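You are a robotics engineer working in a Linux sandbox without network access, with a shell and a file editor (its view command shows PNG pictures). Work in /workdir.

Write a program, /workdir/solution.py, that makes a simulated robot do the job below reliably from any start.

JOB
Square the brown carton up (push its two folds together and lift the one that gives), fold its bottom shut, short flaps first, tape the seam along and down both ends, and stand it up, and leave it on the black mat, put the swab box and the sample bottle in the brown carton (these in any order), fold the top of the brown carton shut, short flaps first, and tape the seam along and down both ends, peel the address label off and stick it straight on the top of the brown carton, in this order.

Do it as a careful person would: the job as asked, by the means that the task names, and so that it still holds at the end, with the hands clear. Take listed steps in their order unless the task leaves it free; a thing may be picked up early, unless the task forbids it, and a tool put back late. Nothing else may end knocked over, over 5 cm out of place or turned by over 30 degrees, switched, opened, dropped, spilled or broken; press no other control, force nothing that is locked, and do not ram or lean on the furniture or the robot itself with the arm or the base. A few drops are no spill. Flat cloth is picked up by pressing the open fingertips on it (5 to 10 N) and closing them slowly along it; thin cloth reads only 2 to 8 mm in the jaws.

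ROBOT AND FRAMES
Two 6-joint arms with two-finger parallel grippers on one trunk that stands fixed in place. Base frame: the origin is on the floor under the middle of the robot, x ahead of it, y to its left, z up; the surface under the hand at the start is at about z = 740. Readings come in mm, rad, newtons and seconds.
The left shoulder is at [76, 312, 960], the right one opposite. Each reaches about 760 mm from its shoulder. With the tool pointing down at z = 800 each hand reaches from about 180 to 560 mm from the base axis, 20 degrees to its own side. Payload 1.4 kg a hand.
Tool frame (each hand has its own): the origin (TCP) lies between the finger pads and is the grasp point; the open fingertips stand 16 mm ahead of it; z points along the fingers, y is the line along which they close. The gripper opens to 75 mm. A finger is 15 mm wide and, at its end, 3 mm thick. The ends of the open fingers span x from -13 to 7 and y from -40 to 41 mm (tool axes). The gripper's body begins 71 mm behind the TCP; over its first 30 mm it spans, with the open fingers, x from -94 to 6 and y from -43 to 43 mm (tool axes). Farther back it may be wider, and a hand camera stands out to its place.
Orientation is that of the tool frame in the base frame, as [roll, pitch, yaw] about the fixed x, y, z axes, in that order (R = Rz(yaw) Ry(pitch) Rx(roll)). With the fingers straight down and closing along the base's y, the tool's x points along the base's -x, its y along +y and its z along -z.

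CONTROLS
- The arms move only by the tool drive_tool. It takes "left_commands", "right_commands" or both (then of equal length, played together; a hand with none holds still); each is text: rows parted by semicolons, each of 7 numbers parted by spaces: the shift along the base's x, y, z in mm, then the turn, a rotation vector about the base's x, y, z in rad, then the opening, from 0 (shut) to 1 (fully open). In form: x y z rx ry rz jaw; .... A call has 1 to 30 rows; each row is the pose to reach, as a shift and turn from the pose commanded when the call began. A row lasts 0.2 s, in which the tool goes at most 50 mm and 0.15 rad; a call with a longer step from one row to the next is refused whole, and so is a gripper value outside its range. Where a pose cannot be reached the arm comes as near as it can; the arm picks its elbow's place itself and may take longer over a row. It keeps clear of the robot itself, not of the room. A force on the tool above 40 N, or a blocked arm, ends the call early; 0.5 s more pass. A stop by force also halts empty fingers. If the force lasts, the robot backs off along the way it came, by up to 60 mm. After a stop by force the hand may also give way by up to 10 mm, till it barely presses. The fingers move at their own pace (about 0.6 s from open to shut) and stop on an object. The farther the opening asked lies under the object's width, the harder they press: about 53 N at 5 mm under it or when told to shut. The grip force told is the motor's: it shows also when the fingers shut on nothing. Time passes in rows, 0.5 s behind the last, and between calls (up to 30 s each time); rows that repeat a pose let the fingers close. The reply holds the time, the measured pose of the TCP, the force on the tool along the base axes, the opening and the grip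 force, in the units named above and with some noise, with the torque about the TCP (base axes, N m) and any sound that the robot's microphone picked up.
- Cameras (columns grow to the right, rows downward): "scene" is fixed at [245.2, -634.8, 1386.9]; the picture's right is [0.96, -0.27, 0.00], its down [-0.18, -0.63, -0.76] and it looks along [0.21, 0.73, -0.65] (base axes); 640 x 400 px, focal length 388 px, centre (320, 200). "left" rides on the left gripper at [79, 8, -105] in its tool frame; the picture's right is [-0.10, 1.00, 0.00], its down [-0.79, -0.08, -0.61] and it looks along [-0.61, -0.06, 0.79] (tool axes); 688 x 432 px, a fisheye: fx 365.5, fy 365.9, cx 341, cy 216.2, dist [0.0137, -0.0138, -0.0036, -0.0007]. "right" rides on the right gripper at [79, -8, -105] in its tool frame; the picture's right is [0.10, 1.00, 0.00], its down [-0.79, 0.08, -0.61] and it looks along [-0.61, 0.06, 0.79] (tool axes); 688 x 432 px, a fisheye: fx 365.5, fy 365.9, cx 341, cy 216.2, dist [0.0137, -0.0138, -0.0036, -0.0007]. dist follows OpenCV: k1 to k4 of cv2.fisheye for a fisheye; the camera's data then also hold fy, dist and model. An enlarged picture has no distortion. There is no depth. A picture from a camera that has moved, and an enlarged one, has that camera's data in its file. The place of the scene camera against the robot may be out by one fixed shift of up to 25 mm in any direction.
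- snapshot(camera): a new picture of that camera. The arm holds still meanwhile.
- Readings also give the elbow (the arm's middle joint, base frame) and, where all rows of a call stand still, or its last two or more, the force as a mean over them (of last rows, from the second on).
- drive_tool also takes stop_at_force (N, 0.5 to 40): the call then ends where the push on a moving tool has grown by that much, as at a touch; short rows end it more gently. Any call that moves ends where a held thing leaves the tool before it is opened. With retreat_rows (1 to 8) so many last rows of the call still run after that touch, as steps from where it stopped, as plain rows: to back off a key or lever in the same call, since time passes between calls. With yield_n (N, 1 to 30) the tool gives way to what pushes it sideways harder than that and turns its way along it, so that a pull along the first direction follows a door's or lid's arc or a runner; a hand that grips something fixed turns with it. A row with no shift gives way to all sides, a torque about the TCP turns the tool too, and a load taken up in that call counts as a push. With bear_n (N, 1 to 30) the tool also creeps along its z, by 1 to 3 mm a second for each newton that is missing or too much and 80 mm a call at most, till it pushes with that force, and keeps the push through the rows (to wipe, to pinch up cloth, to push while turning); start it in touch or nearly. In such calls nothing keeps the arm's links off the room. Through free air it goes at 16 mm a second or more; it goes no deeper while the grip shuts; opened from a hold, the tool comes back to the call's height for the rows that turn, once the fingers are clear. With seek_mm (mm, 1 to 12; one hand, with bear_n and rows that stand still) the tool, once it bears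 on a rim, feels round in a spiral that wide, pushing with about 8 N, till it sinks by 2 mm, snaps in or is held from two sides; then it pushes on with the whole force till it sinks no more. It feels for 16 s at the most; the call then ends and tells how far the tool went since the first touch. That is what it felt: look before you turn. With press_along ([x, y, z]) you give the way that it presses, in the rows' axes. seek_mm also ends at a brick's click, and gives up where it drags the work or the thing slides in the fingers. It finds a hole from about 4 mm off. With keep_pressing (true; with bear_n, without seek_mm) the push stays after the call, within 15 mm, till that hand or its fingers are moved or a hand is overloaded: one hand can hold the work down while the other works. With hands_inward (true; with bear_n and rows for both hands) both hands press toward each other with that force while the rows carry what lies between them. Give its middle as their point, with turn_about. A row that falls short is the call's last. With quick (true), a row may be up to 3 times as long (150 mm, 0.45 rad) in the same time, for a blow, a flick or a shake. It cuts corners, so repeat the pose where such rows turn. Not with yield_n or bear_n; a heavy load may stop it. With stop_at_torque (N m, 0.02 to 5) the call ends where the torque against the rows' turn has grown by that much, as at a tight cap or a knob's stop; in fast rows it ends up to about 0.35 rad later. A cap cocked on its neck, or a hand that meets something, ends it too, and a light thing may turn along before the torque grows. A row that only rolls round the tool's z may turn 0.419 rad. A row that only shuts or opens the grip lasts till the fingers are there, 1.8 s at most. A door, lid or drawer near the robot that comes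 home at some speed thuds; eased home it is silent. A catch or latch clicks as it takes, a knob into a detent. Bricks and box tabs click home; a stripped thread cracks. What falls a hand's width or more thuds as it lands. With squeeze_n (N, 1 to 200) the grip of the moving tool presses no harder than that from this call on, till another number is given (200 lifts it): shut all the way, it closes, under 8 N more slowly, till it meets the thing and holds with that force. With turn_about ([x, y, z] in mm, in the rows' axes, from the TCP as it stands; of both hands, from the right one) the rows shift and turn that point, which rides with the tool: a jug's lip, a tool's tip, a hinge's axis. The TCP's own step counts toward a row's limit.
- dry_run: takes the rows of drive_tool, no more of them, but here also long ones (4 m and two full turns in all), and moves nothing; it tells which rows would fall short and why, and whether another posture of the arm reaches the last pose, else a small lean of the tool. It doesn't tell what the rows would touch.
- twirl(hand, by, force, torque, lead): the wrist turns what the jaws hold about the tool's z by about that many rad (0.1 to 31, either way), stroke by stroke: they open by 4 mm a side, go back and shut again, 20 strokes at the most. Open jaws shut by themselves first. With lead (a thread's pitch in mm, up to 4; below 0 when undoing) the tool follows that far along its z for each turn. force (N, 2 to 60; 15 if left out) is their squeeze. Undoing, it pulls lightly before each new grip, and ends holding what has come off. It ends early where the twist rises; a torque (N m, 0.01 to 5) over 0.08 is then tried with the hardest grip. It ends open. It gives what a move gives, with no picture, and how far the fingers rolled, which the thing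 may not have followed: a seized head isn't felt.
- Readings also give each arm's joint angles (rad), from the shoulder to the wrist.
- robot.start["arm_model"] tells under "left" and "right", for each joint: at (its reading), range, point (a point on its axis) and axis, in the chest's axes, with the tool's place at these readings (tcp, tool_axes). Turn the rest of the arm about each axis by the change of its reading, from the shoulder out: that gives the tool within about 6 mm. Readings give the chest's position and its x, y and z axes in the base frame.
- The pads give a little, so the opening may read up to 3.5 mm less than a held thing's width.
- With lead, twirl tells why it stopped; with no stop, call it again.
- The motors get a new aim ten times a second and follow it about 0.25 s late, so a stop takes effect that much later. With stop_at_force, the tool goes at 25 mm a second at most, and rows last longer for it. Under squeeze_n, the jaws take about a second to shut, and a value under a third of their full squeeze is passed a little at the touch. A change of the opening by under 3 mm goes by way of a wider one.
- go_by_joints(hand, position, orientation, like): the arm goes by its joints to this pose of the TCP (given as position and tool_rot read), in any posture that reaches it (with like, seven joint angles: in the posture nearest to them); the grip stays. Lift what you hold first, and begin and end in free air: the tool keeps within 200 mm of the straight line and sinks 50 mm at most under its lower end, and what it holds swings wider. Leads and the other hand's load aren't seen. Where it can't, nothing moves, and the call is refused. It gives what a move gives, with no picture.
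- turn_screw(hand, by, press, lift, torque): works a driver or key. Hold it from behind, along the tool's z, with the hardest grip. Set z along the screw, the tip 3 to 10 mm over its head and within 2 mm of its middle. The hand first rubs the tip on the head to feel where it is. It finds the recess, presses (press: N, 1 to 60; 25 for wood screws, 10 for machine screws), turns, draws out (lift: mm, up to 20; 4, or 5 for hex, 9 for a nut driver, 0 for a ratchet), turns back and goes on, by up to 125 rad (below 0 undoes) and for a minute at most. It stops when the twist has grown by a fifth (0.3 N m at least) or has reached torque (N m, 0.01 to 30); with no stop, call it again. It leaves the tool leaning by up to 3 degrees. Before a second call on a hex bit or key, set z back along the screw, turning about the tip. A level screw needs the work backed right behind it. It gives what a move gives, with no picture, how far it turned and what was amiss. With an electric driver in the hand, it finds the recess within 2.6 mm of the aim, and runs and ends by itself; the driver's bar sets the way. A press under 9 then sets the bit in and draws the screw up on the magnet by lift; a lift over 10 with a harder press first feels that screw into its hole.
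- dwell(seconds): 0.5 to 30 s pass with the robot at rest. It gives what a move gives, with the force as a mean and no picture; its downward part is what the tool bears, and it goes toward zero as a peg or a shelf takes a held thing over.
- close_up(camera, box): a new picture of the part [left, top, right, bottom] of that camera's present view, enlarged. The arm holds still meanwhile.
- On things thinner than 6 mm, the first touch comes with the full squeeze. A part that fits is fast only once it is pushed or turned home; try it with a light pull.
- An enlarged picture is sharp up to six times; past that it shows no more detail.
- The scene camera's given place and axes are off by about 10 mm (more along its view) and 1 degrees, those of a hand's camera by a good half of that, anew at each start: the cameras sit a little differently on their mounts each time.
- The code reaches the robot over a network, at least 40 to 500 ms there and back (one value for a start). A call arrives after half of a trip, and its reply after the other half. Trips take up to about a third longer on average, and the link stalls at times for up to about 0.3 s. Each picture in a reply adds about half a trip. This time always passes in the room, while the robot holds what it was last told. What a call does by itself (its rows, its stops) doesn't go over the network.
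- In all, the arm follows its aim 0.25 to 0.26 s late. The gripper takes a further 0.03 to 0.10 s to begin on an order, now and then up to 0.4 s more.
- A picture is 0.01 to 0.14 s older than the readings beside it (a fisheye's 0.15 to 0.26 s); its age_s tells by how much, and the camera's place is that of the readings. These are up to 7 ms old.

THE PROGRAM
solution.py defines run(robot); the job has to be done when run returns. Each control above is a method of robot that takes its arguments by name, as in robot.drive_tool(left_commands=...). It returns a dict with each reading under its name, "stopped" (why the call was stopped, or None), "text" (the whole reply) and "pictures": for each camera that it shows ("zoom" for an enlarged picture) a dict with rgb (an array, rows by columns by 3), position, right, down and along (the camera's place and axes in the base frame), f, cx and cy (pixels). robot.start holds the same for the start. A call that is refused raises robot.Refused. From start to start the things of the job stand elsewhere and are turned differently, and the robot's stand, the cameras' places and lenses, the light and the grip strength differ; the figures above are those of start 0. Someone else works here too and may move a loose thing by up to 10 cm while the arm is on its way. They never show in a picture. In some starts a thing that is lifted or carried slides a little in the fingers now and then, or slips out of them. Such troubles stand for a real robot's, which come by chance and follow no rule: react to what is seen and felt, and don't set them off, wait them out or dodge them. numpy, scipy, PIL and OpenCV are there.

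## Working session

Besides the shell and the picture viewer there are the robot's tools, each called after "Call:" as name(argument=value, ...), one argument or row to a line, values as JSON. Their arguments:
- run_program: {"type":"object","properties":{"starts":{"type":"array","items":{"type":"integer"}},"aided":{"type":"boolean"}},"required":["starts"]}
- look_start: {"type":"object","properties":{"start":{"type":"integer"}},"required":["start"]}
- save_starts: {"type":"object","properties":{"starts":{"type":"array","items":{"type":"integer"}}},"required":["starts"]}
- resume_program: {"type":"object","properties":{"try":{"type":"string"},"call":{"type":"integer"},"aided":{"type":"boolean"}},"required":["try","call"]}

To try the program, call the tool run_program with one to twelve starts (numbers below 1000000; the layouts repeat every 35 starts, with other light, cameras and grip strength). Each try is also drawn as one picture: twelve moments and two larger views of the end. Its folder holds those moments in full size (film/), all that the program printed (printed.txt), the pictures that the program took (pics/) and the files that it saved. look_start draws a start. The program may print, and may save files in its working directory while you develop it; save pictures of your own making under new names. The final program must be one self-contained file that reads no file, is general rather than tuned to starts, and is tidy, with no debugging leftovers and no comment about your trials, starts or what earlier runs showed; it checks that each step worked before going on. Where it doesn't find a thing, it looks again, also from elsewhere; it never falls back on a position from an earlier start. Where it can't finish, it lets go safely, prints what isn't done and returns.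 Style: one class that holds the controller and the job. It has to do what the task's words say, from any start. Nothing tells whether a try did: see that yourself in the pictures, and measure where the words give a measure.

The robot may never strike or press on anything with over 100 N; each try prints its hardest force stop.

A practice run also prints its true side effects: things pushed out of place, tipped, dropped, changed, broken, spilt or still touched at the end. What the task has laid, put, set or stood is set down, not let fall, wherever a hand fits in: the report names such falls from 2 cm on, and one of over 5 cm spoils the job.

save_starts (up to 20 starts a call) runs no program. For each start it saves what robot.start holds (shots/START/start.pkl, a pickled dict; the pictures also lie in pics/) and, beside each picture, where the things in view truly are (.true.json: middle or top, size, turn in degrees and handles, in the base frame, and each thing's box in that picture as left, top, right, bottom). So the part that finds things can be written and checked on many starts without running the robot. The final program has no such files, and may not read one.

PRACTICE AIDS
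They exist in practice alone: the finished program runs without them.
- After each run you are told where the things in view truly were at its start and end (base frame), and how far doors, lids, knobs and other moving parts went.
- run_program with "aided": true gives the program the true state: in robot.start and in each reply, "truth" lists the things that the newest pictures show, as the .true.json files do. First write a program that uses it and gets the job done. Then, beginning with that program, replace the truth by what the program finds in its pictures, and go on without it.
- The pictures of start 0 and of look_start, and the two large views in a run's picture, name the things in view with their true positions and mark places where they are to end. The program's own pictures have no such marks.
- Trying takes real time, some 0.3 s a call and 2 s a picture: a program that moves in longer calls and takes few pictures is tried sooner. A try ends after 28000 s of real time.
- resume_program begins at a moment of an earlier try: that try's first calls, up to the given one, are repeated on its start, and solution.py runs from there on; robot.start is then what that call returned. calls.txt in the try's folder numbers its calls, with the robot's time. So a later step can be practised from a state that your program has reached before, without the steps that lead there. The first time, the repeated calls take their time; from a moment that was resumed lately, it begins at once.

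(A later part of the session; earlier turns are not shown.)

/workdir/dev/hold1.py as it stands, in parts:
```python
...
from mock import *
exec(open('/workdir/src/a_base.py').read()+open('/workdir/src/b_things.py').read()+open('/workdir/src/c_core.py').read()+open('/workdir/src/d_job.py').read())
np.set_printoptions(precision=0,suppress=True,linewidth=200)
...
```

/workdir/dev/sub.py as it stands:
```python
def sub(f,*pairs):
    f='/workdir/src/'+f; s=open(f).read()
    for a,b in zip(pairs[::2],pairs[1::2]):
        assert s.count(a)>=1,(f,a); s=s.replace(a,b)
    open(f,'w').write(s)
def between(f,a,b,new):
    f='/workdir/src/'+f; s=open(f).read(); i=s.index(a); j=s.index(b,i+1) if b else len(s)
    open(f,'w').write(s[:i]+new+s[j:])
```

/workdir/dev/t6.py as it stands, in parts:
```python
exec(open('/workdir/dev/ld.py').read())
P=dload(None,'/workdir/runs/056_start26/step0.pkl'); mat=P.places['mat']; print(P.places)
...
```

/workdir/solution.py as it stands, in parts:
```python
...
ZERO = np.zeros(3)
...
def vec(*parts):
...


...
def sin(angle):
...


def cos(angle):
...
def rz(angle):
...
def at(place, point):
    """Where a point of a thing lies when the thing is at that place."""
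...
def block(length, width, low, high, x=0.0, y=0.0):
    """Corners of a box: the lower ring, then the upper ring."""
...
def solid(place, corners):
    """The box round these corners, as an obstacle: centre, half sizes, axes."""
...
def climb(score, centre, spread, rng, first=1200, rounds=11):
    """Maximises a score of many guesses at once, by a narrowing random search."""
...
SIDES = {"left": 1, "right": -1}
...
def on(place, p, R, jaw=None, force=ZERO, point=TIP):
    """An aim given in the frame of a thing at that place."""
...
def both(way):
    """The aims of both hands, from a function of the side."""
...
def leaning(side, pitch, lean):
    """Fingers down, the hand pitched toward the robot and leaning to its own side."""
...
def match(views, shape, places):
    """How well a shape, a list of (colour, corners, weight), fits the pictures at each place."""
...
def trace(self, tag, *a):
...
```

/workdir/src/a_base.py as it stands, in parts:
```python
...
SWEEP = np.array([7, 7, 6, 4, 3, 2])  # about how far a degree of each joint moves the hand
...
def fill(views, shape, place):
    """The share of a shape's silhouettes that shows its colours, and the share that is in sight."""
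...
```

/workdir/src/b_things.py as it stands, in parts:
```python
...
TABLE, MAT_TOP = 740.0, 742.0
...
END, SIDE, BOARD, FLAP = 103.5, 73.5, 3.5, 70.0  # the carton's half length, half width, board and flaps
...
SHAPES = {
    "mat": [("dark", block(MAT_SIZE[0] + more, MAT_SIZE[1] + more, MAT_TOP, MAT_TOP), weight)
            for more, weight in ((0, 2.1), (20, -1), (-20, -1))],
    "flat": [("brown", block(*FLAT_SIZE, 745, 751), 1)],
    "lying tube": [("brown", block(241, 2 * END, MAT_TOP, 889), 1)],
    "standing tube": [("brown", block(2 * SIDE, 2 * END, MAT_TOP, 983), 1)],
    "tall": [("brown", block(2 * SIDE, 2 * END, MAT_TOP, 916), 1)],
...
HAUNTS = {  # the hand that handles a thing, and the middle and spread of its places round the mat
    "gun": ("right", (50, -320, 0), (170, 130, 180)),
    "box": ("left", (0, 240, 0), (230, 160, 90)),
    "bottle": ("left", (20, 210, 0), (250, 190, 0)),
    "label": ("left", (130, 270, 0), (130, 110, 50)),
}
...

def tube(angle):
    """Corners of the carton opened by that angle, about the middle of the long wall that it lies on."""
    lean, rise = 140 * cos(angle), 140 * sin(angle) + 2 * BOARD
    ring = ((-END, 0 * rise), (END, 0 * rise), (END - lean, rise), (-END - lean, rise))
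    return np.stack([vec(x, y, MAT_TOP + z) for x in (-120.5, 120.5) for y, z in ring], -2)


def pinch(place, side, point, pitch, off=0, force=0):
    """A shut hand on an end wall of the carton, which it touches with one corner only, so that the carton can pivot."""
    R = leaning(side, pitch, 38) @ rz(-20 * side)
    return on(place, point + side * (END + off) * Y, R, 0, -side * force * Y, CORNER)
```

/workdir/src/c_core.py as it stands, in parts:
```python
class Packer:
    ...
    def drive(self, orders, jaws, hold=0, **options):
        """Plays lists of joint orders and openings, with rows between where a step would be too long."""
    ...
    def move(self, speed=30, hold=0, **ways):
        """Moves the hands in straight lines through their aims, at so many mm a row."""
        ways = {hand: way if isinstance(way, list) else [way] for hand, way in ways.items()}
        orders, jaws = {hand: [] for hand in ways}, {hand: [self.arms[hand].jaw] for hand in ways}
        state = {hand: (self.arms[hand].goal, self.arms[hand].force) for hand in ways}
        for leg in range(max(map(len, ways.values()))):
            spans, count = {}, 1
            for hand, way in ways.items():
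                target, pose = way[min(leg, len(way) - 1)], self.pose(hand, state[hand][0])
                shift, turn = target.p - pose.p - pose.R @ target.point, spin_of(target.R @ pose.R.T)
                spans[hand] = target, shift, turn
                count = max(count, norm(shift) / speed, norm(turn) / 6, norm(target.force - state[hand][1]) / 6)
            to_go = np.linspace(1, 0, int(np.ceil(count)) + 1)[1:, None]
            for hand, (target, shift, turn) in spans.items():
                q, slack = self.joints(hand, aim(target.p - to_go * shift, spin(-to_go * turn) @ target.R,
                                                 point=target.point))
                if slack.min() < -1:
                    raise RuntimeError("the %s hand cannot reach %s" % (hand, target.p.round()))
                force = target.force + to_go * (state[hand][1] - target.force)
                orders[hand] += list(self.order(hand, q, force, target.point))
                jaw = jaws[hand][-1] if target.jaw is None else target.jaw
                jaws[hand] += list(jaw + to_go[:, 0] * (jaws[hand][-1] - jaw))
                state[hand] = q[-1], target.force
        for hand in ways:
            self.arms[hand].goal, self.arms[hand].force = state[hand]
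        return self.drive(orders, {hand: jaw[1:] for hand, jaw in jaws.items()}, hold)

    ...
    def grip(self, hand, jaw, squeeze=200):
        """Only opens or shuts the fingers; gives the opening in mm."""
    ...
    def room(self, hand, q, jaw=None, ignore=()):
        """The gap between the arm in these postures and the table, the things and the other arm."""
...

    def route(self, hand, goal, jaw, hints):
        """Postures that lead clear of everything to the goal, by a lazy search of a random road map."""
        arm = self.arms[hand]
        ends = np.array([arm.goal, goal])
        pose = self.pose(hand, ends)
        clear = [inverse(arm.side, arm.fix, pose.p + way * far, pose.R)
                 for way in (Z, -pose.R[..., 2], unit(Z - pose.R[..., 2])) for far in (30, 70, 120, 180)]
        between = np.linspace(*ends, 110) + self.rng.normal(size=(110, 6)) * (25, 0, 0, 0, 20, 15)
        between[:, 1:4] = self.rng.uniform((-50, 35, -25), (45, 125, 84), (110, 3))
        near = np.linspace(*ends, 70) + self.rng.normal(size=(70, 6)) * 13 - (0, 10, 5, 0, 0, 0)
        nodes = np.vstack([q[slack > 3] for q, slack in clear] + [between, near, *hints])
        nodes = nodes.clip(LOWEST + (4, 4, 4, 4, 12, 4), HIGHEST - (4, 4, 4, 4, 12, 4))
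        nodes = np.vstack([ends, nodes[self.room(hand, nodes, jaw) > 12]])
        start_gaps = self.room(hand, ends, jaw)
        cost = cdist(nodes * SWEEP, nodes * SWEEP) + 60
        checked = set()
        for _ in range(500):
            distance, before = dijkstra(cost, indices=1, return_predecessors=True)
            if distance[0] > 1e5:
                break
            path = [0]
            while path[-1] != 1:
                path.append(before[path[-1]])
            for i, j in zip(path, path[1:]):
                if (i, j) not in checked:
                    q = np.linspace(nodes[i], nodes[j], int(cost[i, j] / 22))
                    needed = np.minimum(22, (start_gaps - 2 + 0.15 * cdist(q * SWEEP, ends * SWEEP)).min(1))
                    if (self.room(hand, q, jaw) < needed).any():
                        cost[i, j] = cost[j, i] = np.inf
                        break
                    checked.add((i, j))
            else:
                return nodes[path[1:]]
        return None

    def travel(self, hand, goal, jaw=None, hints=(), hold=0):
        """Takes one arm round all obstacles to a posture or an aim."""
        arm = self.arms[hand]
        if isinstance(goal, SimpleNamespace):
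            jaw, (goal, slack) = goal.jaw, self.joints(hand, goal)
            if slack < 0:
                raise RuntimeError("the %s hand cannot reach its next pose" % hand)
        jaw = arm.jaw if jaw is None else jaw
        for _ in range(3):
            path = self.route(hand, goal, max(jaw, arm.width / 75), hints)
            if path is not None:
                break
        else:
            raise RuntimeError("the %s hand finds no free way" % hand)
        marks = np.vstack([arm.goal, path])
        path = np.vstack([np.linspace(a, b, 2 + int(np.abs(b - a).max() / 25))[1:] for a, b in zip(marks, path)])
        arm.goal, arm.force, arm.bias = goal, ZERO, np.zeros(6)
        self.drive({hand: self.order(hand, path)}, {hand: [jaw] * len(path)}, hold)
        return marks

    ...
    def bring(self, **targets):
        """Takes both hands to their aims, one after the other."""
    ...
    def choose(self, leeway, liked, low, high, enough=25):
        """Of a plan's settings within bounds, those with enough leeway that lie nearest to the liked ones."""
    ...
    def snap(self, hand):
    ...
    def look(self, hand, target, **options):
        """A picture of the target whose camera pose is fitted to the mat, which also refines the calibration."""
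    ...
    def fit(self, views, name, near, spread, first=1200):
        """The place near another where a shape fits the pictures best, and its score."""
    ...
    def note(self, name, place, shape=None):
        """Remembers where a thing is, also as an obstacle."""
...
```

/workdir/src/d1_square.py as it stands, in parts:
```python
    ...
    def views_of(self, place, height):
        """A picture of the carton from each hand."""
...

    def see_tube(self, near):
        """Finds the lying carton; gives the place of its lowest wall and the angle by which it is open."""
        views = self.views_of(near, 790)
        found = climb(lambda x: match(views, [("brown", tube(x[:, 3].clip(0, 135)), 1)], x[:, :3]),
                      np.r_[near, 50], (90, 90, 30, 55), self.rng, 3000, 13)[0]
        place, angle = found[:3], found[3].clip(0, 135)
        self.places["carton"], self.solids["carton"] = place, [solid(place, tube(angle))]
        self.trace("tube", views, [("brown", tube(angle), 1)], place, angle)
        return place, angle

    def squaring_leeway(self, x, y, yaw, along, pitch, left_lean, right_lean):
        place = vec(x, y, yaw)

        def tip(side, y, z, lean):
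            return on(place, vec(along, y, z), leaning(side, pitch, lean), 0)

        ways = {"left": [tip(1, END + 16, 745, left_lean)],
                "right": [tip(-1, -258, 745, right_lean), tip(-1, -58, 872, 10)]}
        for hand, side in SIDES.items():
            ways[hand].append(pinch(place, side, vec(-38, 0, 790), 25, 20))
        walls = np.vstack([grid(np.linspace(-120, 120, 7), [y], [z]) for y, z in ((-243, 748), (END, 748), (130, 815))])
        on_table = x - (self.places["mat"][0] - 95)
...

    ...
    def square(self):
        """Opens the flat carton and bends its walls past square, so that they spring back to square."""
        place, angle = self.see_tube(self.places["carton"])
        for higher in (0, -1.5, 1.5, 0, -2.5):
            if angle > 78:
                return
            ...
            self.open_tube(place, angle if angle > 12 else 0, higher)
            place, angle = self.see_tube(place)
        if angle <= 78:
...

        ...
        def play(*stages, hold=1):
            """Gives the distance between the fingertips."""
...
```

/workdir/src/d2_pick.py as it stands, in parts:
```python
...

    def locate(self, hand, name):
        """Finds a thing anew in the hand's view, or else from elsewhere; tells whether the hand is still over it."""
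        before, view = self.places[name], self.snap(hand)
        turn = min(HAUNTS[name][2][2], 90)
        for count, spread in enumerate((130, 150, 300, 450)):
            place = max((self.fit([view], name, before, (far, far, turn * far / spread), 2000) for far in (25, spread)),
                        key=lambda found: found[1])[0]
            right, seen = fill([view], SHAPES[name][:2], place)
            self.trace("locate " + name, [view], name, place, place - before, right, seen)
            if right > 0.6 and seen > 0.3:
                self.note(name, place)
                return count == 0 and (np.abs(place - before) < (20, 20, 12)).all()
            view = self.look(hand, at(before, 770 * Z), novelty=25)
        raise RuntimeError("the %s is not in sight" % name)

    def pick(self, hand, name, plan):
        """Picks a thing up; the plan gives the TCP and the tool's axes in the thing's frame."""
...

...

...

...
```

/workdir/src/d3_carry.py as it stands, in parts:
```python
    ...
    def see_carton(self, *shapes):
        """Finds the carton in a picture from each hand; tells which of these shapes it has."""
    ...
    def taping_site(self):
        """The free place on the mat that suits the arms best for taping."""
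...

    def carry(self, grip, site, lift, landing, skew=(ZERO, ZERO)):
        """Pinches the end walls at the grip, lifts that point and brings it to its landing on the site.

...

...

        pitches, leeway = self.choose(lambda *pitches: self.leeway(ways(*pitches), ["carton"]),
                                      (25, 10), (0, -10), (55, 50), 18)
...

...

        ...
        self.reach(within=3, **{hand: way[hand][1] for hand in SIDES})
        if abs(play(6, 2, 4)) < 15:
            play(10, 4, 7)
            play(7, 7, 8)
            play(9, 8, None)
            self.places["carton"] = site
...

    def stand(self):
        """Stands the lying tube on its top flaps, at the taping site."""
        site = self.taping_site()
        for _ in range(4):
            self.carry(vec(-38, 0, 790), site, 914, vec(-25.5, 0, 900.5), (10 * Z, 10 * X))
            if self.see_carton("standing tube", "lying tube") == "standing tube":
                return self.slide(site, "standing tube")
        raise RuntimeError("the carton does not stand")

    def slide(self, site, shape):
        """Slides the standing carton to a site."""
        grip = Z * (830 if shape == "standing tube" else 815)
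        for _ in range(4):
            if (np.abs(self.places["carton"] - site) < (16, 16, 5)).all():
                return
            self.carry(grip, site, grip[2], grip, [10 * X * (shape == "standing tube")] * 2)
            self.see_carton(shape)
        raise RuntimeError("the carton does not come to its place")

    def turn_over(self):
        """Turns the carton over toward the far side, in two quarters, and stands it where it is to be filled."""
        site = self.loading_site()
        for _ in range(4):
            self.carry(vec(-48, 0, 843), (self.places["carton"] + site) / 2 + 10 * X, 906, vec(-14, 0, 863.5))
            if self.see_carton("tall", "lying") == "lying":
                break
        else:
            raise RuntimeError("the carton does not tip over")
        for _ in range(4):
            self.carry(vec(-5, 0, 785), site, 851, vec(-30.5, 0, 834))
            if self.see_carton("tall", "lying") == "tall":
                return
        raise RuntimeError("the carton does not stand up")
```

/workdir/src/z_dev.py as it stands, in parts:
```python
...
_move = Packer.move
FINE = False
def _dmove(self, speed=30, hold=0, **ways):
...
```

```bash
cd /workdir; cat > /tmp/e.py <<'EOF'
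import sys; sys.path.insert(0,'/workdir/dev')
from sub import *
between('b_things.py','def tube(','def pinch(','''def lying_tube(angle):
    """Corners of the carton opened by that angle, about the middle of the long wall that it lies on."""
    lean, rise = 140 * cos(angle), 140 * sin(angle) + 2 * BOARD
    ring = ((-END, 0 * rise), (END, 0 * rise), (END - lean, rise), (-END - lean, rise))
    return np.stack([vec(x, y, MAT_TOP + z) for x in (-120.5, 120.5) for y, z in ring], -2)


def standing_tube(angle):
    """Corners of the same when it stands on its top flaps, about its middle."""
    return np.stack([vec(x * sin(angle), y - x * cos(angle), z)
                     for x, y, z in block(2 * SIDE, 2 * END, MAT_TOP, 983)], -2)


''')
sub('b_things.py','''    "lying tube": [("brown", block(241, 2 * END, MAT_TOP, 889), 1)],
''','')
between('d1_square.py','    def see_tube(','    def squaring_leeway(','''    def see_tube(self, near, *shapes):
        """Finds the untaped carton; gives its place, the angle by which it is open, and which shape it has."""
        views = self.views_of(near, 790 if not shapes else 840)
        fits = {shape: climb(lambda x: match(views, [("brown", shape(x[:, 3].clip(0, 135)), 1)], x[:, :3]),
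                             np.r_[near, 65], (100, 100, 30, 68), self.rng, 3000, 13)
                for shape in shapes or [lying_tube]}
        shape = max(fits, key=lambda shape: fits[shape][1])
        place, angle = fits[shape][0][:3], fits[shape][0][3].clip(0, 135)
        self.places["carton"], self.solids["carton"] = place, [solid(place, shape(angle))]
        self.trace(shape.__name__, views, [("brown", shape(angle), 1)], place, angle)
        return place, angle, shape

''')
sub('d1_square.py','place, angle = self.see_tube(self.places["carton"])','place, angle, _ = self.see_tube(self.places["carton"])','place, angle = self.see_tube(place)','place, angle, _ = self.see_tube(place)')
between('d3_carry.py','    def carry(','        pitches, leeway =','''    def carry(self, grip, site, lift, landing, stagger=0):
        """Pinches the end walls at the grip, lifts that point and brings it to its landing on the site.

        Off its centre of weight, the lifted carton swings round until the mat stops it.  An untaped one
        leans to the right: the right hand touches it first, and is staggered so as to press it toward square.
        """
        place = self.places["carton"]
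        start, end = at(place, grip * X + 7 * Y) + place * Z, at(site, landing * X) + site * Z
        low, rest = grip[2], landing[2]
        stages = ((0, low + 45, (16, 29), 0), (0, low, (11, 23), 0), (0, low, (11, 0), 0), (0, low, (0, 0), 0),
                  (0, low, (0, 0), 7), (0.3, (low + lift) / 2, (0, 0), 7), (0.8, lift, (0, 0), 7), (1, lift, (0, 0), 7),
                  (1, rest - 2, (0, 0), 7), (1, rest, (0, 0), 0), (1, rest, (20, 20), 0), (1, rest + 45, (26, 26), 0))

        def ways(first, last):
            return both(lambda side: [
                pinch(start + share * (end - start), side, z * Z - side * stagger * vec(share, 0, 1 - share) / 2,
                      first + share * (last - first), offs[side < 0], force) for share, z, offs, force in stages])

''')
sub('d3_carry.py','play(6, 2, 4)','play(6, 2, 5)','play(10, 4, 7)','play(10, 5, 8)','play(7, 7, 8)','play(7, 8, 9)','play(9, 8, None)','play(9, 9, None)')
between('d3_carry.py','    def stand(','    def turn_over(','''    def stand(self):
        """Stands the lying tube on its top flaps, square and at the taping site."""
        site = self.taping_site()
        for _ in range(8):
            place, angle, shape = self.see_tube(self.places["carton"], lying_tube, standing_tube)
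            if shape is standing_tube:
                if abs(angle - 90) < 8 and (np.abs(place - site) < (14, 14, 5)).all():
                    return
                self.true_up(place, angle, site)
            elif angle < 78:
                self.square()
            else:
                self.carry(vec(-38, 0, 790), site, 914, vec(-25.5, 0, 900.5), np.clip(50 - angle / 2, -4, 8))
        raise RuntimeError("the carton does not stand square")

    def true_up(self, place, angle, site):
        """Takes the standing tube by its short flaps to the site, and there bends it a little past square."""
        past = np.clip(162 - 0.8 * angle, 75, 112)
        stages = ((place, angle, 1020, 0.8), (place, angle, 962, 0.8), (place, angle, 962, 0), (site, past, 964, 0),
                  (site, 90, 964, 0), (site, 90, 962, 0.5), (site, 90, 1015, 0.5))

        def ways(pitch):
            return both(lambda side: [on(spot, vec(0, 101.5 * side, z), rz(bend - 90) @ leaning(side, pitch, 0), jaw,
                                         point=ZERO) for spot, bend, z, jaw in stages])

        pitch, leeway = self.choose(lambda pitch: self.leeway(ways(pitch), ["carton"]), [15], [10], [50], 15)
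        self.trace("plan", pitch, leeway)
        way = ways(pitch[0])
        self.bring(**{hand: way[hand][0] for hand in SIDES})
        for first, last, hold in ((1, 2, 1), (2, 3, 4), (3, 4, 15), (4, 6, 3), (6, 7, 0)):
            self.move(9, hold, **{hand: way[hand][first:last] for hand in SIDES})
            self.trace("true", last)
        self.note("carton", site, "standing tube")

    def slide(self, site, shape):
        """Slides the carton, its bottom taped, to a site."""
        for _ in range(4):
            if (np.abs(self.places["carton"] - site) < (14, 14, 5)).all():
                return
            self.carry(815 * Z, site, 815, 815 * Z)
            self.see_carton(shape)
        raise RuntimeError("the carton does not come to its place")

''')
sub('c_core.py','return self.drive(orders, {hand: jaw[1:] for hand, jaw in jaws.items()}, hold)','return self.drive(orders, {hand: jaw[1:] for hand, jaw in jaws.items()}, hold)')
EOF
python3 /tmp/e.py; grep -n "tube(" src/d*.py; ./res 060_start3 4 5; sed -i 's/^FINE = False/FINE = True/' solution.py
```

```text
src/d1_square.py:11:    def see_tube(self, near, *shapes):
src/d1_square.py:52:            place = self.see_tube(self.drag(place, site[:3]))[0]
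src/d1_square.py:85:        place, angle, _ = self.see_tube(self.places["carton"])
src/d1_square.py:91:            self.open_tube(place, angle if angle > 12 else 0, higher)
src/d1_square.py:92:            place, angle, _ = self.see_tube(place)
src/d1_square.py:96:    def open_tube(self, place, angle, higher):
src/d3_carry.py:66:            place, angle, shape = self.see_tube(self.places["carton"], lying_tube, standing_tube)
060_start3 call 62
1823 solution.py
```

Call:
resume_program(
  try="060_start3",
  call=62,
  aided=true,
)

```text
start 3: the program ran to its end; ended at 249 s after 58 calls; force stops 0; side effects: none; picture: runs/066_start3/film.png
truly, at the start (base frame, mm): brown carton middle [380.0, 70.0, 744.0], turned -90.0 degrees; black mat top [385.0, 0.0, 742.0], turned -90.0 degrees; swab box middle [307.0, 259.0, 760.0], turned 50.0 degrees; brown carton inside top [335.0, 70.0, 815.0], turned -90.0 degrees; sample bottle middle [425.0, 329.0, 777.0], turned 29.0 degrees; address label middle [540.0, 275.0, 815.0], turned -90.0 degrees; brown carton back bottom flap middle [294.0, -70.0, 753.0], turned to 0.0 degrees (shut 90.0, open 0.0); brown carton front bottom flap middle [294.0, 70.0, 744.0], turned to 0.0 degrees (shut 90.0, open 0.0); brown carton right bottom flap middle [298.0, -100.0, 746.0], turned to -0.0 degrees (shut 90.0, open 0.0); brown carton left bottom flap middle [298.0, 100.0, 750.0], turned to 0.0 degrees (shut 90.0, open 0.0); brown carton back wall middle [380.0, -70.0, 753.0], turned to 178.0 degrees (shut 90.0, open 0.0); brown carton right wall middle [380.0, -100.0, 746.0], turned to 2.0 degrees (shut 90.0, open 0.0); brown carton left wall middle [380.0, 100.0, 750.0], turned to 2.0 degrees (shut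 90.0, open 0.0); brown carton back top flap middle [466.0, -70.0, 753.0], turned to 0.0 degrees (shut 90.0, open 0.0); brown carton left top flap middle [462.0, 100.0, 750.0], turned to 0.0 degrees (shut 90.0, open 0.0); brown carton right top flap middle [462.0, -100.0, 746.0], turned to -0.0 degrees (shut 90.0, open 0.0)
truly, at the end (base frame, mm): brown carton middle [389.0, -73.0, 863.0], turned -86.0 degrees; black mat top [385.0, 0.0, 742.0], turned -90.0 degrees; swab box middle [307.0, 259.0, 760.0], turned 50.0 degrees; sample bottle middle [425.0, 329.0, 777.0], turned 29.0 degrees; address label middle [540.0, 275.0, 815.0], turned -90.0 degrees; brown carton front bottom flap middle [417.0, -71.0, 936.0], turned to 52.3 degrees (shut 90.0, open 0.0); brown carton right bottom flap middle [466.0, -138.0, 911.0], turned to 89.0 degrees (shut 90.0, open 0.0); brown carton left bottom flap middle [455.0, -6.0, 911.0], turned to 89.0 degrees (shut 90.0, open 0.0); brown carton right wall middle [467.0, -173.0, 863.0], turned to 87.2 degrees (shut 90.0, open 0.0); brown carton back bottom flap middle [505.0, -72.0, 936.0], turned to 51.9 degrees (shut 90.0, open 0.0); brown carton front top flap middle [389.0, -73.0, 777.0], turned to 0.6 degrees (shut 90.0, open 0.0); brown carton back wall middle [533.0, -71.0, 863.0], turned to 92.8 degrees (shut 90.0, open 0.0); brown carton right top flap middle [467.0, -173.0, 781.0], turned to 0.5 degrees (shut 90.0, open 0.0); brown carton left top flap middle [455.0, 30.0, 781.0], turned to 0.0 degrees (shut 90.0, open 0.0); red tape gun middle [296.0, -229.0, 771.0], turned -70.0 degrees; brown carton back top flap middle [532.0, -71.0, 777.0], turned to 1.3 degrees (shut 90.0, open 0.0)
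truly, parts that move: brown carton back bottom flap turns from 90 (shut) to 0 (open) degrees: 0 at the start, 0 to 89.2 on the way, 51.9 at the end; brown carton front bottom flap turns from 90 (shut) to 0 (open) degrees: 0 at the start, 0 to 90.1 on the way, 52.3 at the end; brown carton right bottom flap turns from 90 (shut) to 0 (open) degrees: -0 at the start, -0 to 147.7 on the way, 89 at the end; brown carton left bottom flap turns from 90 (shut) to 0 (open) degrees: 0 at the start, 0 to 147.9 on the way, 89 at the end; brown carton back wall turns from 90 (shut) to 0 (open) degrees: 178 at the start, 90.2 to 178 on the way, 92.8 at the end; brown carton right wall turns from 90 (shut) to 0 (open) degrees: 2 at the start, 2 to 89.8 on the way, 87.2 at the end; brown carton left wall turns from 90 (shut) to 0 (open) degrees: 2 at the start, 2 to 89.8 on the way, 87.2 at the end; brown carton back top flap turns from 90 (shut) to 0 (open) degrees: 0 at the start, -0.1 to 1.5 on the way, 1.3 at the end
```

```bash
cd /workdir; N=200 ./logs | awk '/DONE 4/{d=1} !(d&&/fine/)' | head -70
```

```text
== 066_start3
66 lying_tube (380 55 -8) 91 C=[379  57 744] y-98 t0 LW=89
66 plan (458 -75 8) (20 10) 18
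69   fine l(365 183 790) F(0 1 2) r(332 -60 793) F(-1 -1 1) C=[379  57 744] y-98 t0 LW=89
70   fine l(365 183 790) F(-1 0 1) r(334 -40 793) F(-1 -1 1) C=[380  61 744] y-99 t0 LW=89
71   fine l(362 171 789) F(1 1 -1) r(334 -40 793) F(-1 -2 1) C=[380  61 744] y-99 t0 LW=89
72   fine l(362 169 789) F(-1 7 1) r(334 -38 793) F(0 -7 -1) C=[381  61 744] y-99 t0 LW=89
72 carry 5 l(362 169 789) F(-1 7 1) r(334 -38 793) F(0 -7 -1) C=[381  61 744] y-99 t0 LW=89
73   fine l(379 126 850) F(0 7 -2) r(370 -82 854) F(0 -6 0) C=[386  22 793] y-94 t24 LW=89
74   fine l(410 55 914) F(-2 7 0) r(431 -152 915) F(-2 -7 -1) C=[366 -53 881] y-84 t96 LW=89
75   fine l(421 25 915) F(-3 7 0) r(455 -179 914) F(-1 -6 0) C=[385 -85 881] y-80 t97 LW=89
75 carry 8 l(421 25 915) F(-3 7 0) r(455 -179 914) F(-1 -6 0) C=[385 -85 881] y-80 t97 LW=89
76   fine l(421 23 901) F(-2 6 3) r(456 -180 900) F(4 -6 3) C=[389 -85 863] y-80 t90 LW=89
76 carry 9 l(421 23 901) F(-2 6 3) r(456 -180 900) F(4 -6 3) C=[389 -85 863] y-80 t90 LW=89
77   fine l(423 27 899) F(0 -1 0) r(456 -183 900) F(-2 0 -1) C=[389 -85 863] y-80 t90 LW=89
78   fine l(420 46 899) F(2 -1 0) r(458 -202 899) F(-2 0 0) C=[389 -85 863] y-80 t90 LW=89
79   fine l(418 52 944) F(0 -1 -1) r(459 -207 942) F(0 0 -1) C=[389 -85 863] y-80 t90 LW=89
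79 carry None l(418 52 944) F(0 -1 -1) r(459 -207 942) F(0 0 -1) C=[389 -85 863] y-80 t90 LW=89
83 standing_tube (461 -74 9) 90 C=[389 -85 863] y-80 t90 LW=89
DONE 4 stand the carton on end call 83 time 169.8
83 plan 19 (12)
87 fold 0 (2.0 3) (0 0) l(425 25 968) F(-2 0 0) r(458 -178 968) F(0 0 -1) C=[388 -83 864] y-80 t90 LW=88
88 fold 30 (28 28) (-0.3 -0.5) l(429 0.4 962) F(-6 4 2) r(456 -155 961) F(3 -3 4) C=[389 -83 863] y-80 t90 LB=26 LW=88 RB=26
89 fold 56 (55 55) (-0.0 -0.3) l(431 -19 946) F(-3 4 1) r(453 -136 946) F(6 -2 3) C=[389 -83 863] y-80 t90 LB=53 LW=88 RB=53
90 fold 83 (81 83) (0.2 -0.1) l(433 -29 923) F(-3 3 2) r(452 -126 922) F(2 -1 4) C=[389 -83 863] y-80 t90 LB=81 LW=88 RB=82
91 fold 109 (111 109) (0.4 -0.0) l(433 -27 896) F(-2 3 2) r(453 -127 898) F(0 -1 4) C=[389 -83 863] y-80 t90 LB=110 LW=88 RB=109
92 fold 137 (137 136) (0.1 -0.1) l(434 -15 875) F(-1 1 2) r(455 -138 876) F(0 1 3) C=[389 -83 863] y-80 t90 LB=135 LW=88 RB=134
93 fold 152 (150 151) (0.2 0.1) l(433 -6 868) F(1 -3 2) r(456 -148 867) F(-2 0 1) C=[389 -83 863] y-80 t90 LB=147 LW=88 RB=147
94 dwelt l(433 -6 867) F(0 -2 2) r(456 -148 867) F(0 1 2) C=[389 -83 863] y-80 t90 LB=147 LW=88 RB=147
96 folded l(430 -6 999) F(-3 2 -2) r(454 -147 998) F(-5 -2 -2) C=[389 -82 863] y-81 t90 LB=88 LW=88 RB=88
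100 see standing tube (463 -70 10) (99) (0.9 0.9) C=[389 -82 863] y-81 t90 LB=88 LW=88 RB=88
100 plan (41 33 29 36 37) 15
104 fold 0 (-1.0 -2.4) (0 0) l(388 -83 969) F(-4 2 0) r(539 -55 968) F(6 2 2) C=[385 -79 863] y-82 t90 BB=8 FB=6 LB=88 LW=88 RB=88
105 fold 12 (5 6) (0.2 0.4) l(394 -83 967) F(-7 0 0) r(532 -57 969) F(6 1 2) C=[388 -78 863] y-83 t90 BB=13 FB=11 LB=88 LW=87 RB=88
106 fold 19 (12 13) (1.1 1.3) l(400 -81 964) F(-6 0 1) r(525 -60 967) F(7 1 2) C=[391 -76 863] y-85 t90 BB=20 FB=13 LB=88 LW=87 RB=88
107 fold 26 (20 23) (2.2 2.2) l(406 -79 963) F(-9 2 3) r(518 -63 964) F(6 1 0) C=[397 -74 864] y-87 t90 BB=30 FB=15 LB=88 LW=87 RB=88
108 fold 34 (30 27) (3 2.7) l(414 -78 960) F(-6 0 3) r(514 -63 961) F(8 1 2) C=[397 -74 863] y-87 t90 BB=33 FB=24 LB=88 LW=87 RB=88
109 fold 41 (39 36) (4 4) l(421 -77 956) F(-7 1 2) r(508 -64 957) F(6 1 2) C=[396 -74 863] y-87 t90 BB=41 FB=32 LB=88 LW=87 RB=88
110 fold 50 (48 49) (4 5) l(427 -77 950) F(-7 -1 4) r(499 -66 950) F(4 1 2) C=[396 -74 863] y-87 t90 BB=52 FB=42 LB=88 LW=87 RB=88
111 fold 62 (59 64) (4 5) l(433 -76 943) F(-4 -1 6) r(491 -67 939) F(6 2 4) C=[396 -74 863] y-87 t90 BB=66 FB=53 LB=88 LW=87 RB=89
112 fold 73 (72 78) (5 4) l(438 -76 933) F(-3 0 6) r(485 -68 929) F(4 1 4) C=[396 -74 863] y-87 t90 BB=79 FB=69 LB=89 LW=87 RB=89
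113 fold 86 (87 89) (5 4) l(443 -73 921) F(-1 1 8) r(483 -69 919) F(2 0 5) C=[396 -74 863] y-87 t90 BB=88 FB=88 LB=89 LW=87 RB=89
114 dwelt l(443 -71 919) F(0 1 7) r(482 -69 919) F(0 0 3) C=[395 -74 863] y-87 t90 BB=89 FB=90 LB=89 LW=87 RB=89
116 folded l(445 -74 1002) F(2 -1 -2) r(481 -66 1002) F(-1 0 -1) C=[397 -75 863] y-86 t90 BB=51 FB=52 LB=89 LW=87 RB=89
120 see tall roofed (469 -72 3) (93 69) (1.0 0.8) C=[397 -74 863] y-86 t90 BB=51 FB=52 LB=89 LW~87 RB=89
DONE 5 fold the bottom call 120 time 248.5
calls 120 cpu 7 time 248.5
```

```bash
cd /workdir; ./res 066_start3 6 7
```

```text
066_start3 call 120
1823 solution.py
```

Call:
resume_program(
  try="066_start3",
  call=120,
  aided=true,
)

```text
start 3: the program ran to its end; ended at 259 s after 4 calls; force stops 0; side effects: none; picture: runs/067_start3/film.png
truly, at the start (base frame, mm): brown carton middle [380.0, 70.0, 744.0], turned -90.0 degrees; black mat top [385.0, 0.0, 742.0], turned -90.0 degrees; swab box middle [307.0, 259.0, 760.0], turned 50.0 degrees; brown carton inside top [335.0, 70.0, 815.0], turned -90.0 degrees; sample bottle middle [425.0, 329.0, 777.0], turned 29.0 degrees; address label middle [540.0, 275.0, 815.0], turned -90.0 degrees; brown carton back bottom flap middle [294.0, -70.0, 753.0], turned to 0.0 degrees (shut 90.0, open 0.0); brown carton front bottom flap middle [294.0, 70.0, 744.0], turned to 0.0 degrees (shut 90.0, open 0.0); brown carton right bottom flap middle [298.0, -100.0, 746.0], turned to -0.0 degrees (shut 90.0, open 0.0); brown carton left bottom flap middle [298.0, 100.0, 750.0], turned to 0.0 degrees (shut 90.0, open 0.0); brown carton back wall middle [380.0, -70.0, 753.0], turned to 178.0 degrees (shut 90.0, open 0.0); brown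 carton right wall middle [380.0, -100.0, 746.0], turned to 2.0 degrees (shut 90.0, open 0.0); brown carton left wall middle [380.0, 100.0, 750.0], turned to 2.0 degrees (shut 90.0, open 0.0); brown carton back top flap middle [466.0, -70.0, 753.0], turned to 0.0 degrees (shut 90.0, open 0.0); brown carton left top flap middle [462.0, 100.0, 750.0], turned to 0.0 degrees (shut 90.0, open 0.0); brown carton right top flap middle [462.0, -100.0, 746.0], turned to -0.0 degrees (shut 90.0, open 0.0)
truly, at the end (base frame, mm): brown carton middle [389.0, -75.0, 863.0], turned -86.0 degrees; black mat top [385.0, 0.0, 742.0], turned -90.0 degrees; swab box middle [307.0, 259.0, 760.0], turned 50.0 degrees; brown carton inside top [461.0, -69.0, 908.0], turned -86.0 degrees; sample bottle middle [425.0, 329.0, 777.0], turned 29.0 degrees; address label middle [540.0, 275.0, 815.0], turned -90.0 degrees; red tape gun middle [296.0, -229.0, 771.0], turned -70.0 degrees; brown carton front top flap middle [390.0, -75.0, 777.0], turned to 0.4 degrees (shut 90.0, open 0.0); brown carton front bottom flap middle [417.0, -73.0, 936.0], turned to 52.4 degrees (shut 90.0, open 0.0); brown carton right wall middle [469.0, -174.0, 863.0], turned to 87.2 degrees (shut 90.0, open 0.0); brown carton right bottom flap middle [468.0, -139.0, 911.0], turned to 89.0 degrees (shut 90.0, open 0.0); brown carton right top flap middle [469.0, -174.0, 781.0], turned to 0.5 degrees (shut 90.0, open 0.0); brown carton left bottom flap middle [455.0, -7.0, 911.0], turned to 88.9 degrees (shut 90.0, open 0.0); brown carton back bottom flap middle [505.0, -73.0, 936.0], turned to 52.0 degrees (shut 90.0, open 0.0); brown carton left wall middle [454.0, 29.0, 863.0], turned to 87.2 degrees (shut 90.0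, open 0.0); brown carton back wall middle [533.0, -70.0, 863.0], turned to 92.8 degrees (shut 90.0, open 0.0)
truly, parts that move: brown carton back bottom flap turns from 90 (shut) to 0 (open) degrees: 0 at the start, 0 to 89.5 on the way, 52 at the end; brown carton front bottom flap turns from 90 (shut) to 0 (open) degrees: 0 at the start, 0 to 90.1 on the way, 52.4 at the end; brown carton right bottom flap turns from 90 (shut) to 0 (open) degrees: -0 at the start, -0 to 147.6 on the way, 89 at the end; brown carton left bottom flap turns from 90 (shut) to 0 (open) degrees: 0 at the start, 0 to 147 on the way, 88.9 at the end; brown carton back wall turns from 90 (shut) to 0 (open) degrees: 178 at the start, 90.2 to 178 on the way, 92.8 at the end; brown carton right wall turns from 90 (shut) to 0 (open) degrees: 2 at the start, 2 to 89.8 on the way, 87.2 at the end; brown carton left wall turns from 90 (shut) to 0 (open) degrees: 2 at the start, 2 to 89.8 on the way, 87.2 at the end; brown carton back top flap turns from 90 (shut) to 0 (open) degrees: 0 at the start, 0 to 2.1 on the way, 1.6 at the end
```

```bash
cd /workdir; N=200 ./logs | head -90
```

```text
== 067_start3
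123 locate gun (304 -234 -69) (2.0 0.5 0.8) 0.8 0.2 C=[397 -76 863] y-86 t90 BB=52 FB=52 LB=88 LW=87 RB=89
    if not self.locate(hand, name):
           ~~~~~~~~~~~^^^^^^^^^^^^
  File "solution.py", line 1181, in locate
    view = self.look(hand, at(before, 770 * Z), novelty=25)
  File "solution.py", line 887, in look
    view = self.peer(hand, target, **options)
  File "solution.py", line 881, in peer
    raise RuntimeError("the %s camera finds no free view" % hand)
RuntimeError: the right camera finds no free view
calls 124 cpu 1 time 259.2
```

```bash
cd /workdir; ls runs/067_start3/; python3 - <<'EOF'
import cv2,glob,numpy as np
a=cv2.imread(glob.glob('/workdir/runs/067_start3/v*gun.jpg')[0]); b=cv2.imread(sorted(glob.glob('/workdir/runs/067_start3/film/*'))[-1])
a=cv2.resize(a,(704,400)); b=cv2.resize(b,(640,400))
cv2.imwrite('/workdir/view/a.png',np.hstack([a,b]))
EOF
```

```text
calls.txt
film
film.png
log.txt
pics
printed.txt
solution.py
v09_locate_gun.jpg
```

View /workdir/view/a.png

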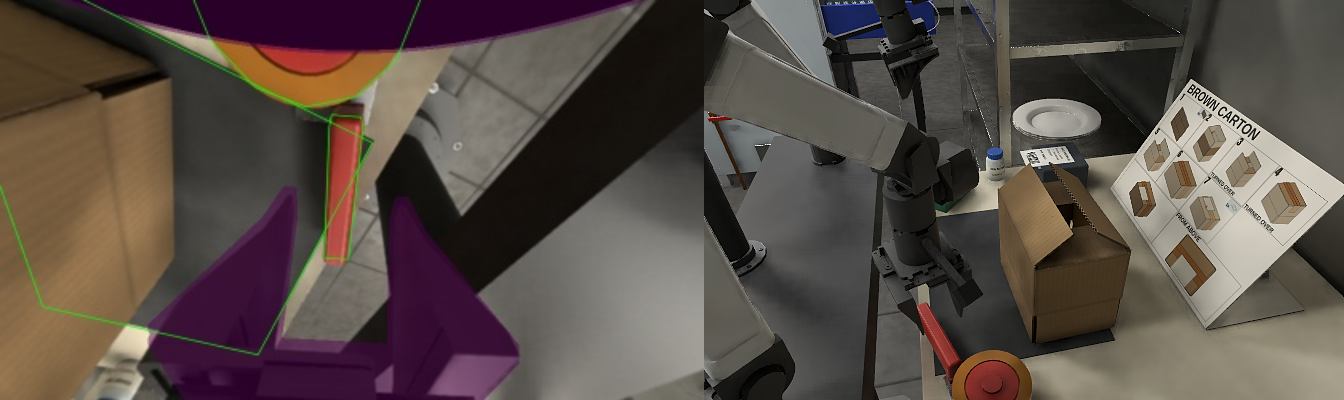

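```bash
cd /workdir; cat > /tmp/e.py <<'EOF'
import sys; sys.path.insert(0,'/workdir/dev')
from sub import *
sub('d2_pick.py','''            right, seen = fill([view], SHAPES[name][:2], place)
''','''            right, seen = fill([view], SHAPES[name][:2], place)[0], fill([view], SHAPES[name][:1], place)[1]
''','novelty=25)','novelty=25, ignore=[name])')
EOF
python3 /tmp/e.py; ./res 066_start3 6 7
```

```text
066_start3 call 120
1823 solution.py
```

Call:
resume_program(
  try="066_start3",
  call=120,
  aided=true,
)

```text
start 3: the program ran to its end; ended at 258 s after 5 calls; force stops 0; side effects: none; picture: runs/068_start3/film.png
truly, at the start (base frame, mm): brown carton middle [380.0, 70.0, 744.0], turned -90.0 degrees; black mat top [385.0, 0.0, 742.0], turned -90.0 degrees; swab box middle [307.0, 259.0, 760.0], turned 50.0 degrees; brown carton inside top [335.0, 70.0, 815.0], turned -90.0 degrees; sample bottle middle [425.0, 329.0, 777.0], turned 29.0 degrees; address label middle [540.0, 275.0, 815.0], turned -90.0 degrees; brown carton back bottom flap middle [294.0, -70.0, 753.0], turned to 0.0 degrees (shut 90.0, open 0.0); brown carton front bottom flap middle [294.0, 70.0, 744.0], turned to 0.0 degrees (shut 90.0, open 0.0); brown carton right bottom flap middle [298.0, -100.0, 746.0], turned to -0.0 degrees (shut 90.0, open 0.0); brown carton left bottom flap middle [298.0, 100.0, 750.0], turned to 0.0 degrees (shut 90.0, open 0.0); brown carton back wall middle [380.0, -70.0, 753.0], turned to 178.0 degrees (shut 90.0, open 0.0); brown carton right wall middle [380.0, -100.0, 746.0], turned to 2.0 degrees (shut 90.0, open 0.0); brown carton left wall middle [380.0, 100.0, 750.0], turned to 2.0 degrees (shut 90.0, open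 0.0); brown carton back top flap middle [466.0, -70.0, 753.0], turned to 0.0 degrees (shut 90.0, open 0.0); brown carton left top flap middle [462.0, 100.0, 750.0], turned to 0.0 degrees (shut 90.0, open 0.0); brown carton right top flap middle [462.0, -100.0, 746.0], turned to -0.0 degrees (shut 90.0, open 0.0)
truly, at the end (base frame, mm): brown carton middle [389.0, -75.0, 863.0], turned -86.0 degrees; black mat top [385.0, 0.0, 742.0], turned -90.0 degrees; swab box middle [307.0, 259.0, 760.0], turned 50.0 degrees; brown carton inside top [461.0, -69.0, 908.0], turned -86.0 degrees; sample bottle middle [425.0, 329.0, 777.0], turned 29.0 degrees; address label middle [540.0, 275.0, 815.0], turned -90.0 degrees; red tape gun middle [296.0, -229.0, 771.0], turned -70.0 degrees; brown carton front bottom flap middle [417.0, -73.0, 936.0], turned to 52.4 degrees (shut 90.0, open 0.0); brown carton left bottom flap middle [455.0, -7.0, 911.0], turned to 88.9 degrees (shut 90.0, open 0.0); brown carton front top flap middle [390.0, -75.0, 777.0], turned to 0.4 degrees (shut 90.0, open 0.0); brown carton back bottom flap middle [505.0, -73.0, 936.0], turned to 52.0 degrees (shut 90.0, open 0.0); brown carton right bottom flap middle [468.0, -139.0, 911.0], turned to 89.0 degrees (shut 90.0, open 0.0); brown carton left wall middle [454.0, 29.0, 863.0], turned to 87.2 degrees (shut 90.0, open 0.0); brown carton right top flap middle [469.0, -174.0, 781.0], turned to 0.5 degrees (shut 90.0, open 0.0); brown carton right wall middle [469.0, -174.0, 863.0], turned to 87.2 degrees (shut 90.0, open 0.0); brown carton back wall middle [533.0, -70.0, 863.0], turned to 92.8 degrees (shut 90.0, open 0.0)
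truly, parts that move: brown carton back bottom flap turns from 90 (shut) to 0 (open) degrees: 0 at the start, 0 to 52 on the way, 52 at the end; brown carton front bottom flap turns from 90 (shut) to 0 (open) degrees: 0 at the start, 0 to 52.4 on the way, 52.4 at the end; brown carton right bottom flap turns from 90 (shut) to 0 (open) degrees: -0 at the start, -0 to 89 on the way, 89 at the end; brown carton left bottom flap turns from 90 (shut) to 0 (open) degrees: 0 at the start, 0 to 88.9 on the way, 88.9 at the end; brown carton back wall turns from 90 (shut) to 0 (open) degrees: 178 at the start, 92.8 to 178 on the way, 92.8 at the end; brown carton right wall turns from 90 (shut) to 0 (open) degrees: 2 at the start, 2 to 87.2 on the way, 87.2 at the end; brown carton left wall turns from 90 (shut) to 0 (open) degrees: 2 at the start, 2 to 87.2 on the way, 87.2 at the end; brown carton back top flap turns from 90 (shut) to 0 (open) degrees: 0 at the start, 0 to 0 on the way, 0 at the end
```

```bash
cd /workdir; N=200 ./logs | head -90
```

```text
== 068_start3
123 locate gun (305 -233 -69) (2.3 0.8 0.7) 0.8 1.0 C=[397 -76 863] y-86 t90 BB=52 FB=52 LB=88 LW~87 RB=89
125 locate gun (294 -287 21) (-10 -53 91) 1.0 0.0 C=[397 -76 863] y-86 t90 BB=52 FB=52 LB=88 LW~87 RB=89
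    view = self.look(hand, at(before, 770 * Z), novelty=25, ignore=[name])
  File "solution.py", line 887, in look
    view = self.peer(hand, target, **options)
  File "solution.py", line 882, in peer
    self.travel(hand, goal, 1, hold=1)
    ~~~~~~~~~~~^^^^^^^^^^^^^^^^^^^^^^^
  File "solution.py", line 684, in travel
    raise RuntimeError("the %s hand finds no free way" % hand)
RuntimeError: the right hand finds no free way
calls 125 cpu 2 time 257.4
```

```bash
cd /workdir; cat > /tmp/e.py <<'EOF'
import sys; sys.path.insert(0,'/workdir/dev')
from sub import *
between('d2_pick.py','    def locate(','    def pick(','''    def locate(self, hand, name):
        """Finds a thing anew in the hand's view, or else from elsewhere; tells whether the hand is still over it."""
        before, view = self.places[name], self.snap(hand)
        turn, shape = min(HAUNTS[name][2][2], 90), SHAPES[name]
        for count, spread in enumerate((130, 150, 300, 450)):
            for far in (25, spread):
                place = self.fit([view], name, before, (far, far, turn * far / spread), 2000)[0]
                right, seen = fill([view], shape[:2], place)[0], fill([view], shape[:1], place)[1]
                self.trace("locate " + name, [view], name, place, place - before, right, seen)
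                if right > (0.7 if far < spread else 0.6) and seen > 0.3:
                    self.note(name, place)
                    return count == 0 and (np.abs(place - before) < (20, 20, 12)).all()
            view = self.look(hand, at(before, 770 * Z), novelty=25, ignore=[name])
        raise RuntimeError("the %s is not in sight" % name)

''')
sub('c_core.py','def route(self, hand, goal, jaw, hints):','def route(self, hand, goal, jaw, hints, wide):',
'"""Postures that lead clear of everything to the goal, by a lazy search of a random road map."""','"""Postures that lead to the goal, so wide of everything, by a lazy search of a random road map."""',
'self.room(hand, nodes, jaw) > 12]','self.room(hand, nodes, jaw) > wide / 2]',
'needed = np.minimum(22, (start_gaps - 2 + 0.15 * cdist(q * SWEEP, ends * SWEEP)).min(1))','needed = np.minimum(wide, (start_gaps - 2 + wide / 150 * cdist(q * SWEEP, ends * SWEEP)).min(1))',
'''        for _ in range(3):
            path = self.route(hand, goal, max(jaw, arm.width / 75), hints)
''','''        for wide in (22, 22, 14, 8, 3):
            path = self.route(hand, goal, max(jaw, arm.width / 75), hints, wide)
''')
EOF
python3 /tmp/e.py; ./res 066_start3 6 7
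```

```text
066_start3 call 120
1823 solution.py
```

Call:
resume_program(
  try="066_start3",
  call=120,
  aided=true,
)

```text
start 3: the program ran to its end; ended at 434 s after 84 calls; force stops 0; side effects: none; picture: runs/069_start3/film.png
truly, at the start (base frame, mm): brown carton middle [380.0, 70.0, 744.0], turned -90.0 degrees; black mat top [385.0, 0.0, 742.0], turned -90.0 degrees; swab box middle [307.0, 259.0, 760.0], turned 50.0 degrees; brown carton inside top [335.0, 70.0, 815.0], turned -90.0 degrees; sample bottle middle [425.0, 329.0, 777.0], turned 29.0 degrees; address label middle [540.0, 275.0, 815.0], turned -90.0 degrees; brown carton back bottom flap middle [294.0, -70.0, 753.0], turned to 0.0 degrees (shut 90.0, open 0.0); brown carton front bottom flap middle [294.0, 70.0, 744.0], turned to 0.0 degrees (shut 90.0, open 0.0); brown carton right bottom flap middle [298.0, -100.0, 746.0], turned to -0.0 degrees (shut 90.0, open 0.0); brown carton left bottom flap middle [298.0, 100.0, 750.0], turned to 0.0 degrees (shut 90.0, open 0.0); brown carton back wall middle [380.0, -70.0, 753.0], turned to 178.0 degrees (shut 90.0, open 0.0); brown carton right wall middle [380.0, -100.0, 746.0], turned to 2.0 degrees (shut 90.0, open 0.0); brown carton left wall middle [380.0, 100.0, 750.0], turned to 2.0 degrees (shut 90.0, open 0.0); brown carton back top flap middle [466.0, -70.0, 753.0], turned to 0.0 degrees (shut 90.0, open 0.0); brown carton left top flap middle [462.0, 100.0, 750.0], turned to 0.0 degrees (shut 90.0, open 0.0); brown carton right top flap middle [462.0, -100.0, 746.0], turned to -0.0 degrees (shut 90.0, open 0.0)
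truly, at the end (base frame, mm): brown carton middle [512.0, -29.0, 794.0], turned -85.0 degrees; swab box middle [307.0, 259.0, 760.0], turned 50.0 degrees; sample bottle middle [425.0, 329.0, 777.0], turned 29.0 degrees; address label middle [540.0, 275.0, 815.0], turned -90.0 degrees; brown carton left top flap middle [432.0, 63.0, 877.0], turned to 0.0 degrees (shut 90.0, open 0.0); brown carton right top flap middle [450.0, -140.0, 877.0], turned to 0.4 degrees (shut 90.0, open 0.0); brown carton back top flap middle [371.0, -48.0, 881.0], turned to 1.1 degrees (shut 90.0, open 0.0); brown carton left wall middle [432.0, 63.0, 794.0], turned to 87.2 degrees (shut 90.0, open 0.0); brown carton right wall middle [450.0, -140.0, 794.0], turned to 87.2 degrees (shut 90.0, open 0.0); brown carton front top flap middle [512.0, -29.0, 881.0], turned to -0.4 degrees (shut 90.0, open 0.0); red tape gun middle [295.0, -230.0, 771.0], turned -70.0 degrees; brown carton back wall middle [370.0, -49.0, 794.0], turned to 92.8 degrees (shut 90.0, open 0.0); brown carton left bottom flap middle [437.0, 27.0, 748.0], turned to 90.0 degrees (shut 90.0, open 0.0); brown carton right bottom flap middle [445.0, -105.0, 748.0], turned to 90.0 degrees (shut 90.0, open 0.0); brown carton back bottom flap middle [405.0, -45.0, 744.0], turned to 90.0 degrees (shut 90.0, open 0.0); brown carton front bottom flap middle [477.0, -32.0, 744.0], turned to 90.3 degrees (shut 90.0, open 0.0)
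truly, parts that move: brown carton back bottom flap turns from 90 (shut) to 0 (open) degrees: 0 at the start, 0 to 90.3 on the way, 90 at the end; brown carton front bottom flap turns from 90 (shut) to 0 (open) degrees: 0 at the start, 0 to 90.4 on the way, 90.3 at the end; brown carton right bottom flap turns from 90 (shut) to 0 (open) degrees: -0 at the start, -0 to 90.3 on the way, 90 at the end; brown carton left bottom flap turns from 90 (shut) to 0 (open) degrees: 0 at the start, 0 to 90.1 on the way, 90 at the end; brown carton back wall turns from 90 (shut) to 0 (open) degrees: 178 at the start, 92.8 to 178 on the way, 92.8 at the end; brown carton right wall turns from 90 (shut) to 0 (open) degrees: 2 at the start, 2 to 87.2 on the way, 87.2 at the end; brown carton left wall turns from 90 (shut) to 0 (open) degrees: 2 at the start, 2 to 87.2 on the way, 87.2 at the end; brown carton back top flap turns from 90 (shut) to 0 (open) degrees: 0 at the start, 0 to 1.2 on the way, 1.1 at the end
```

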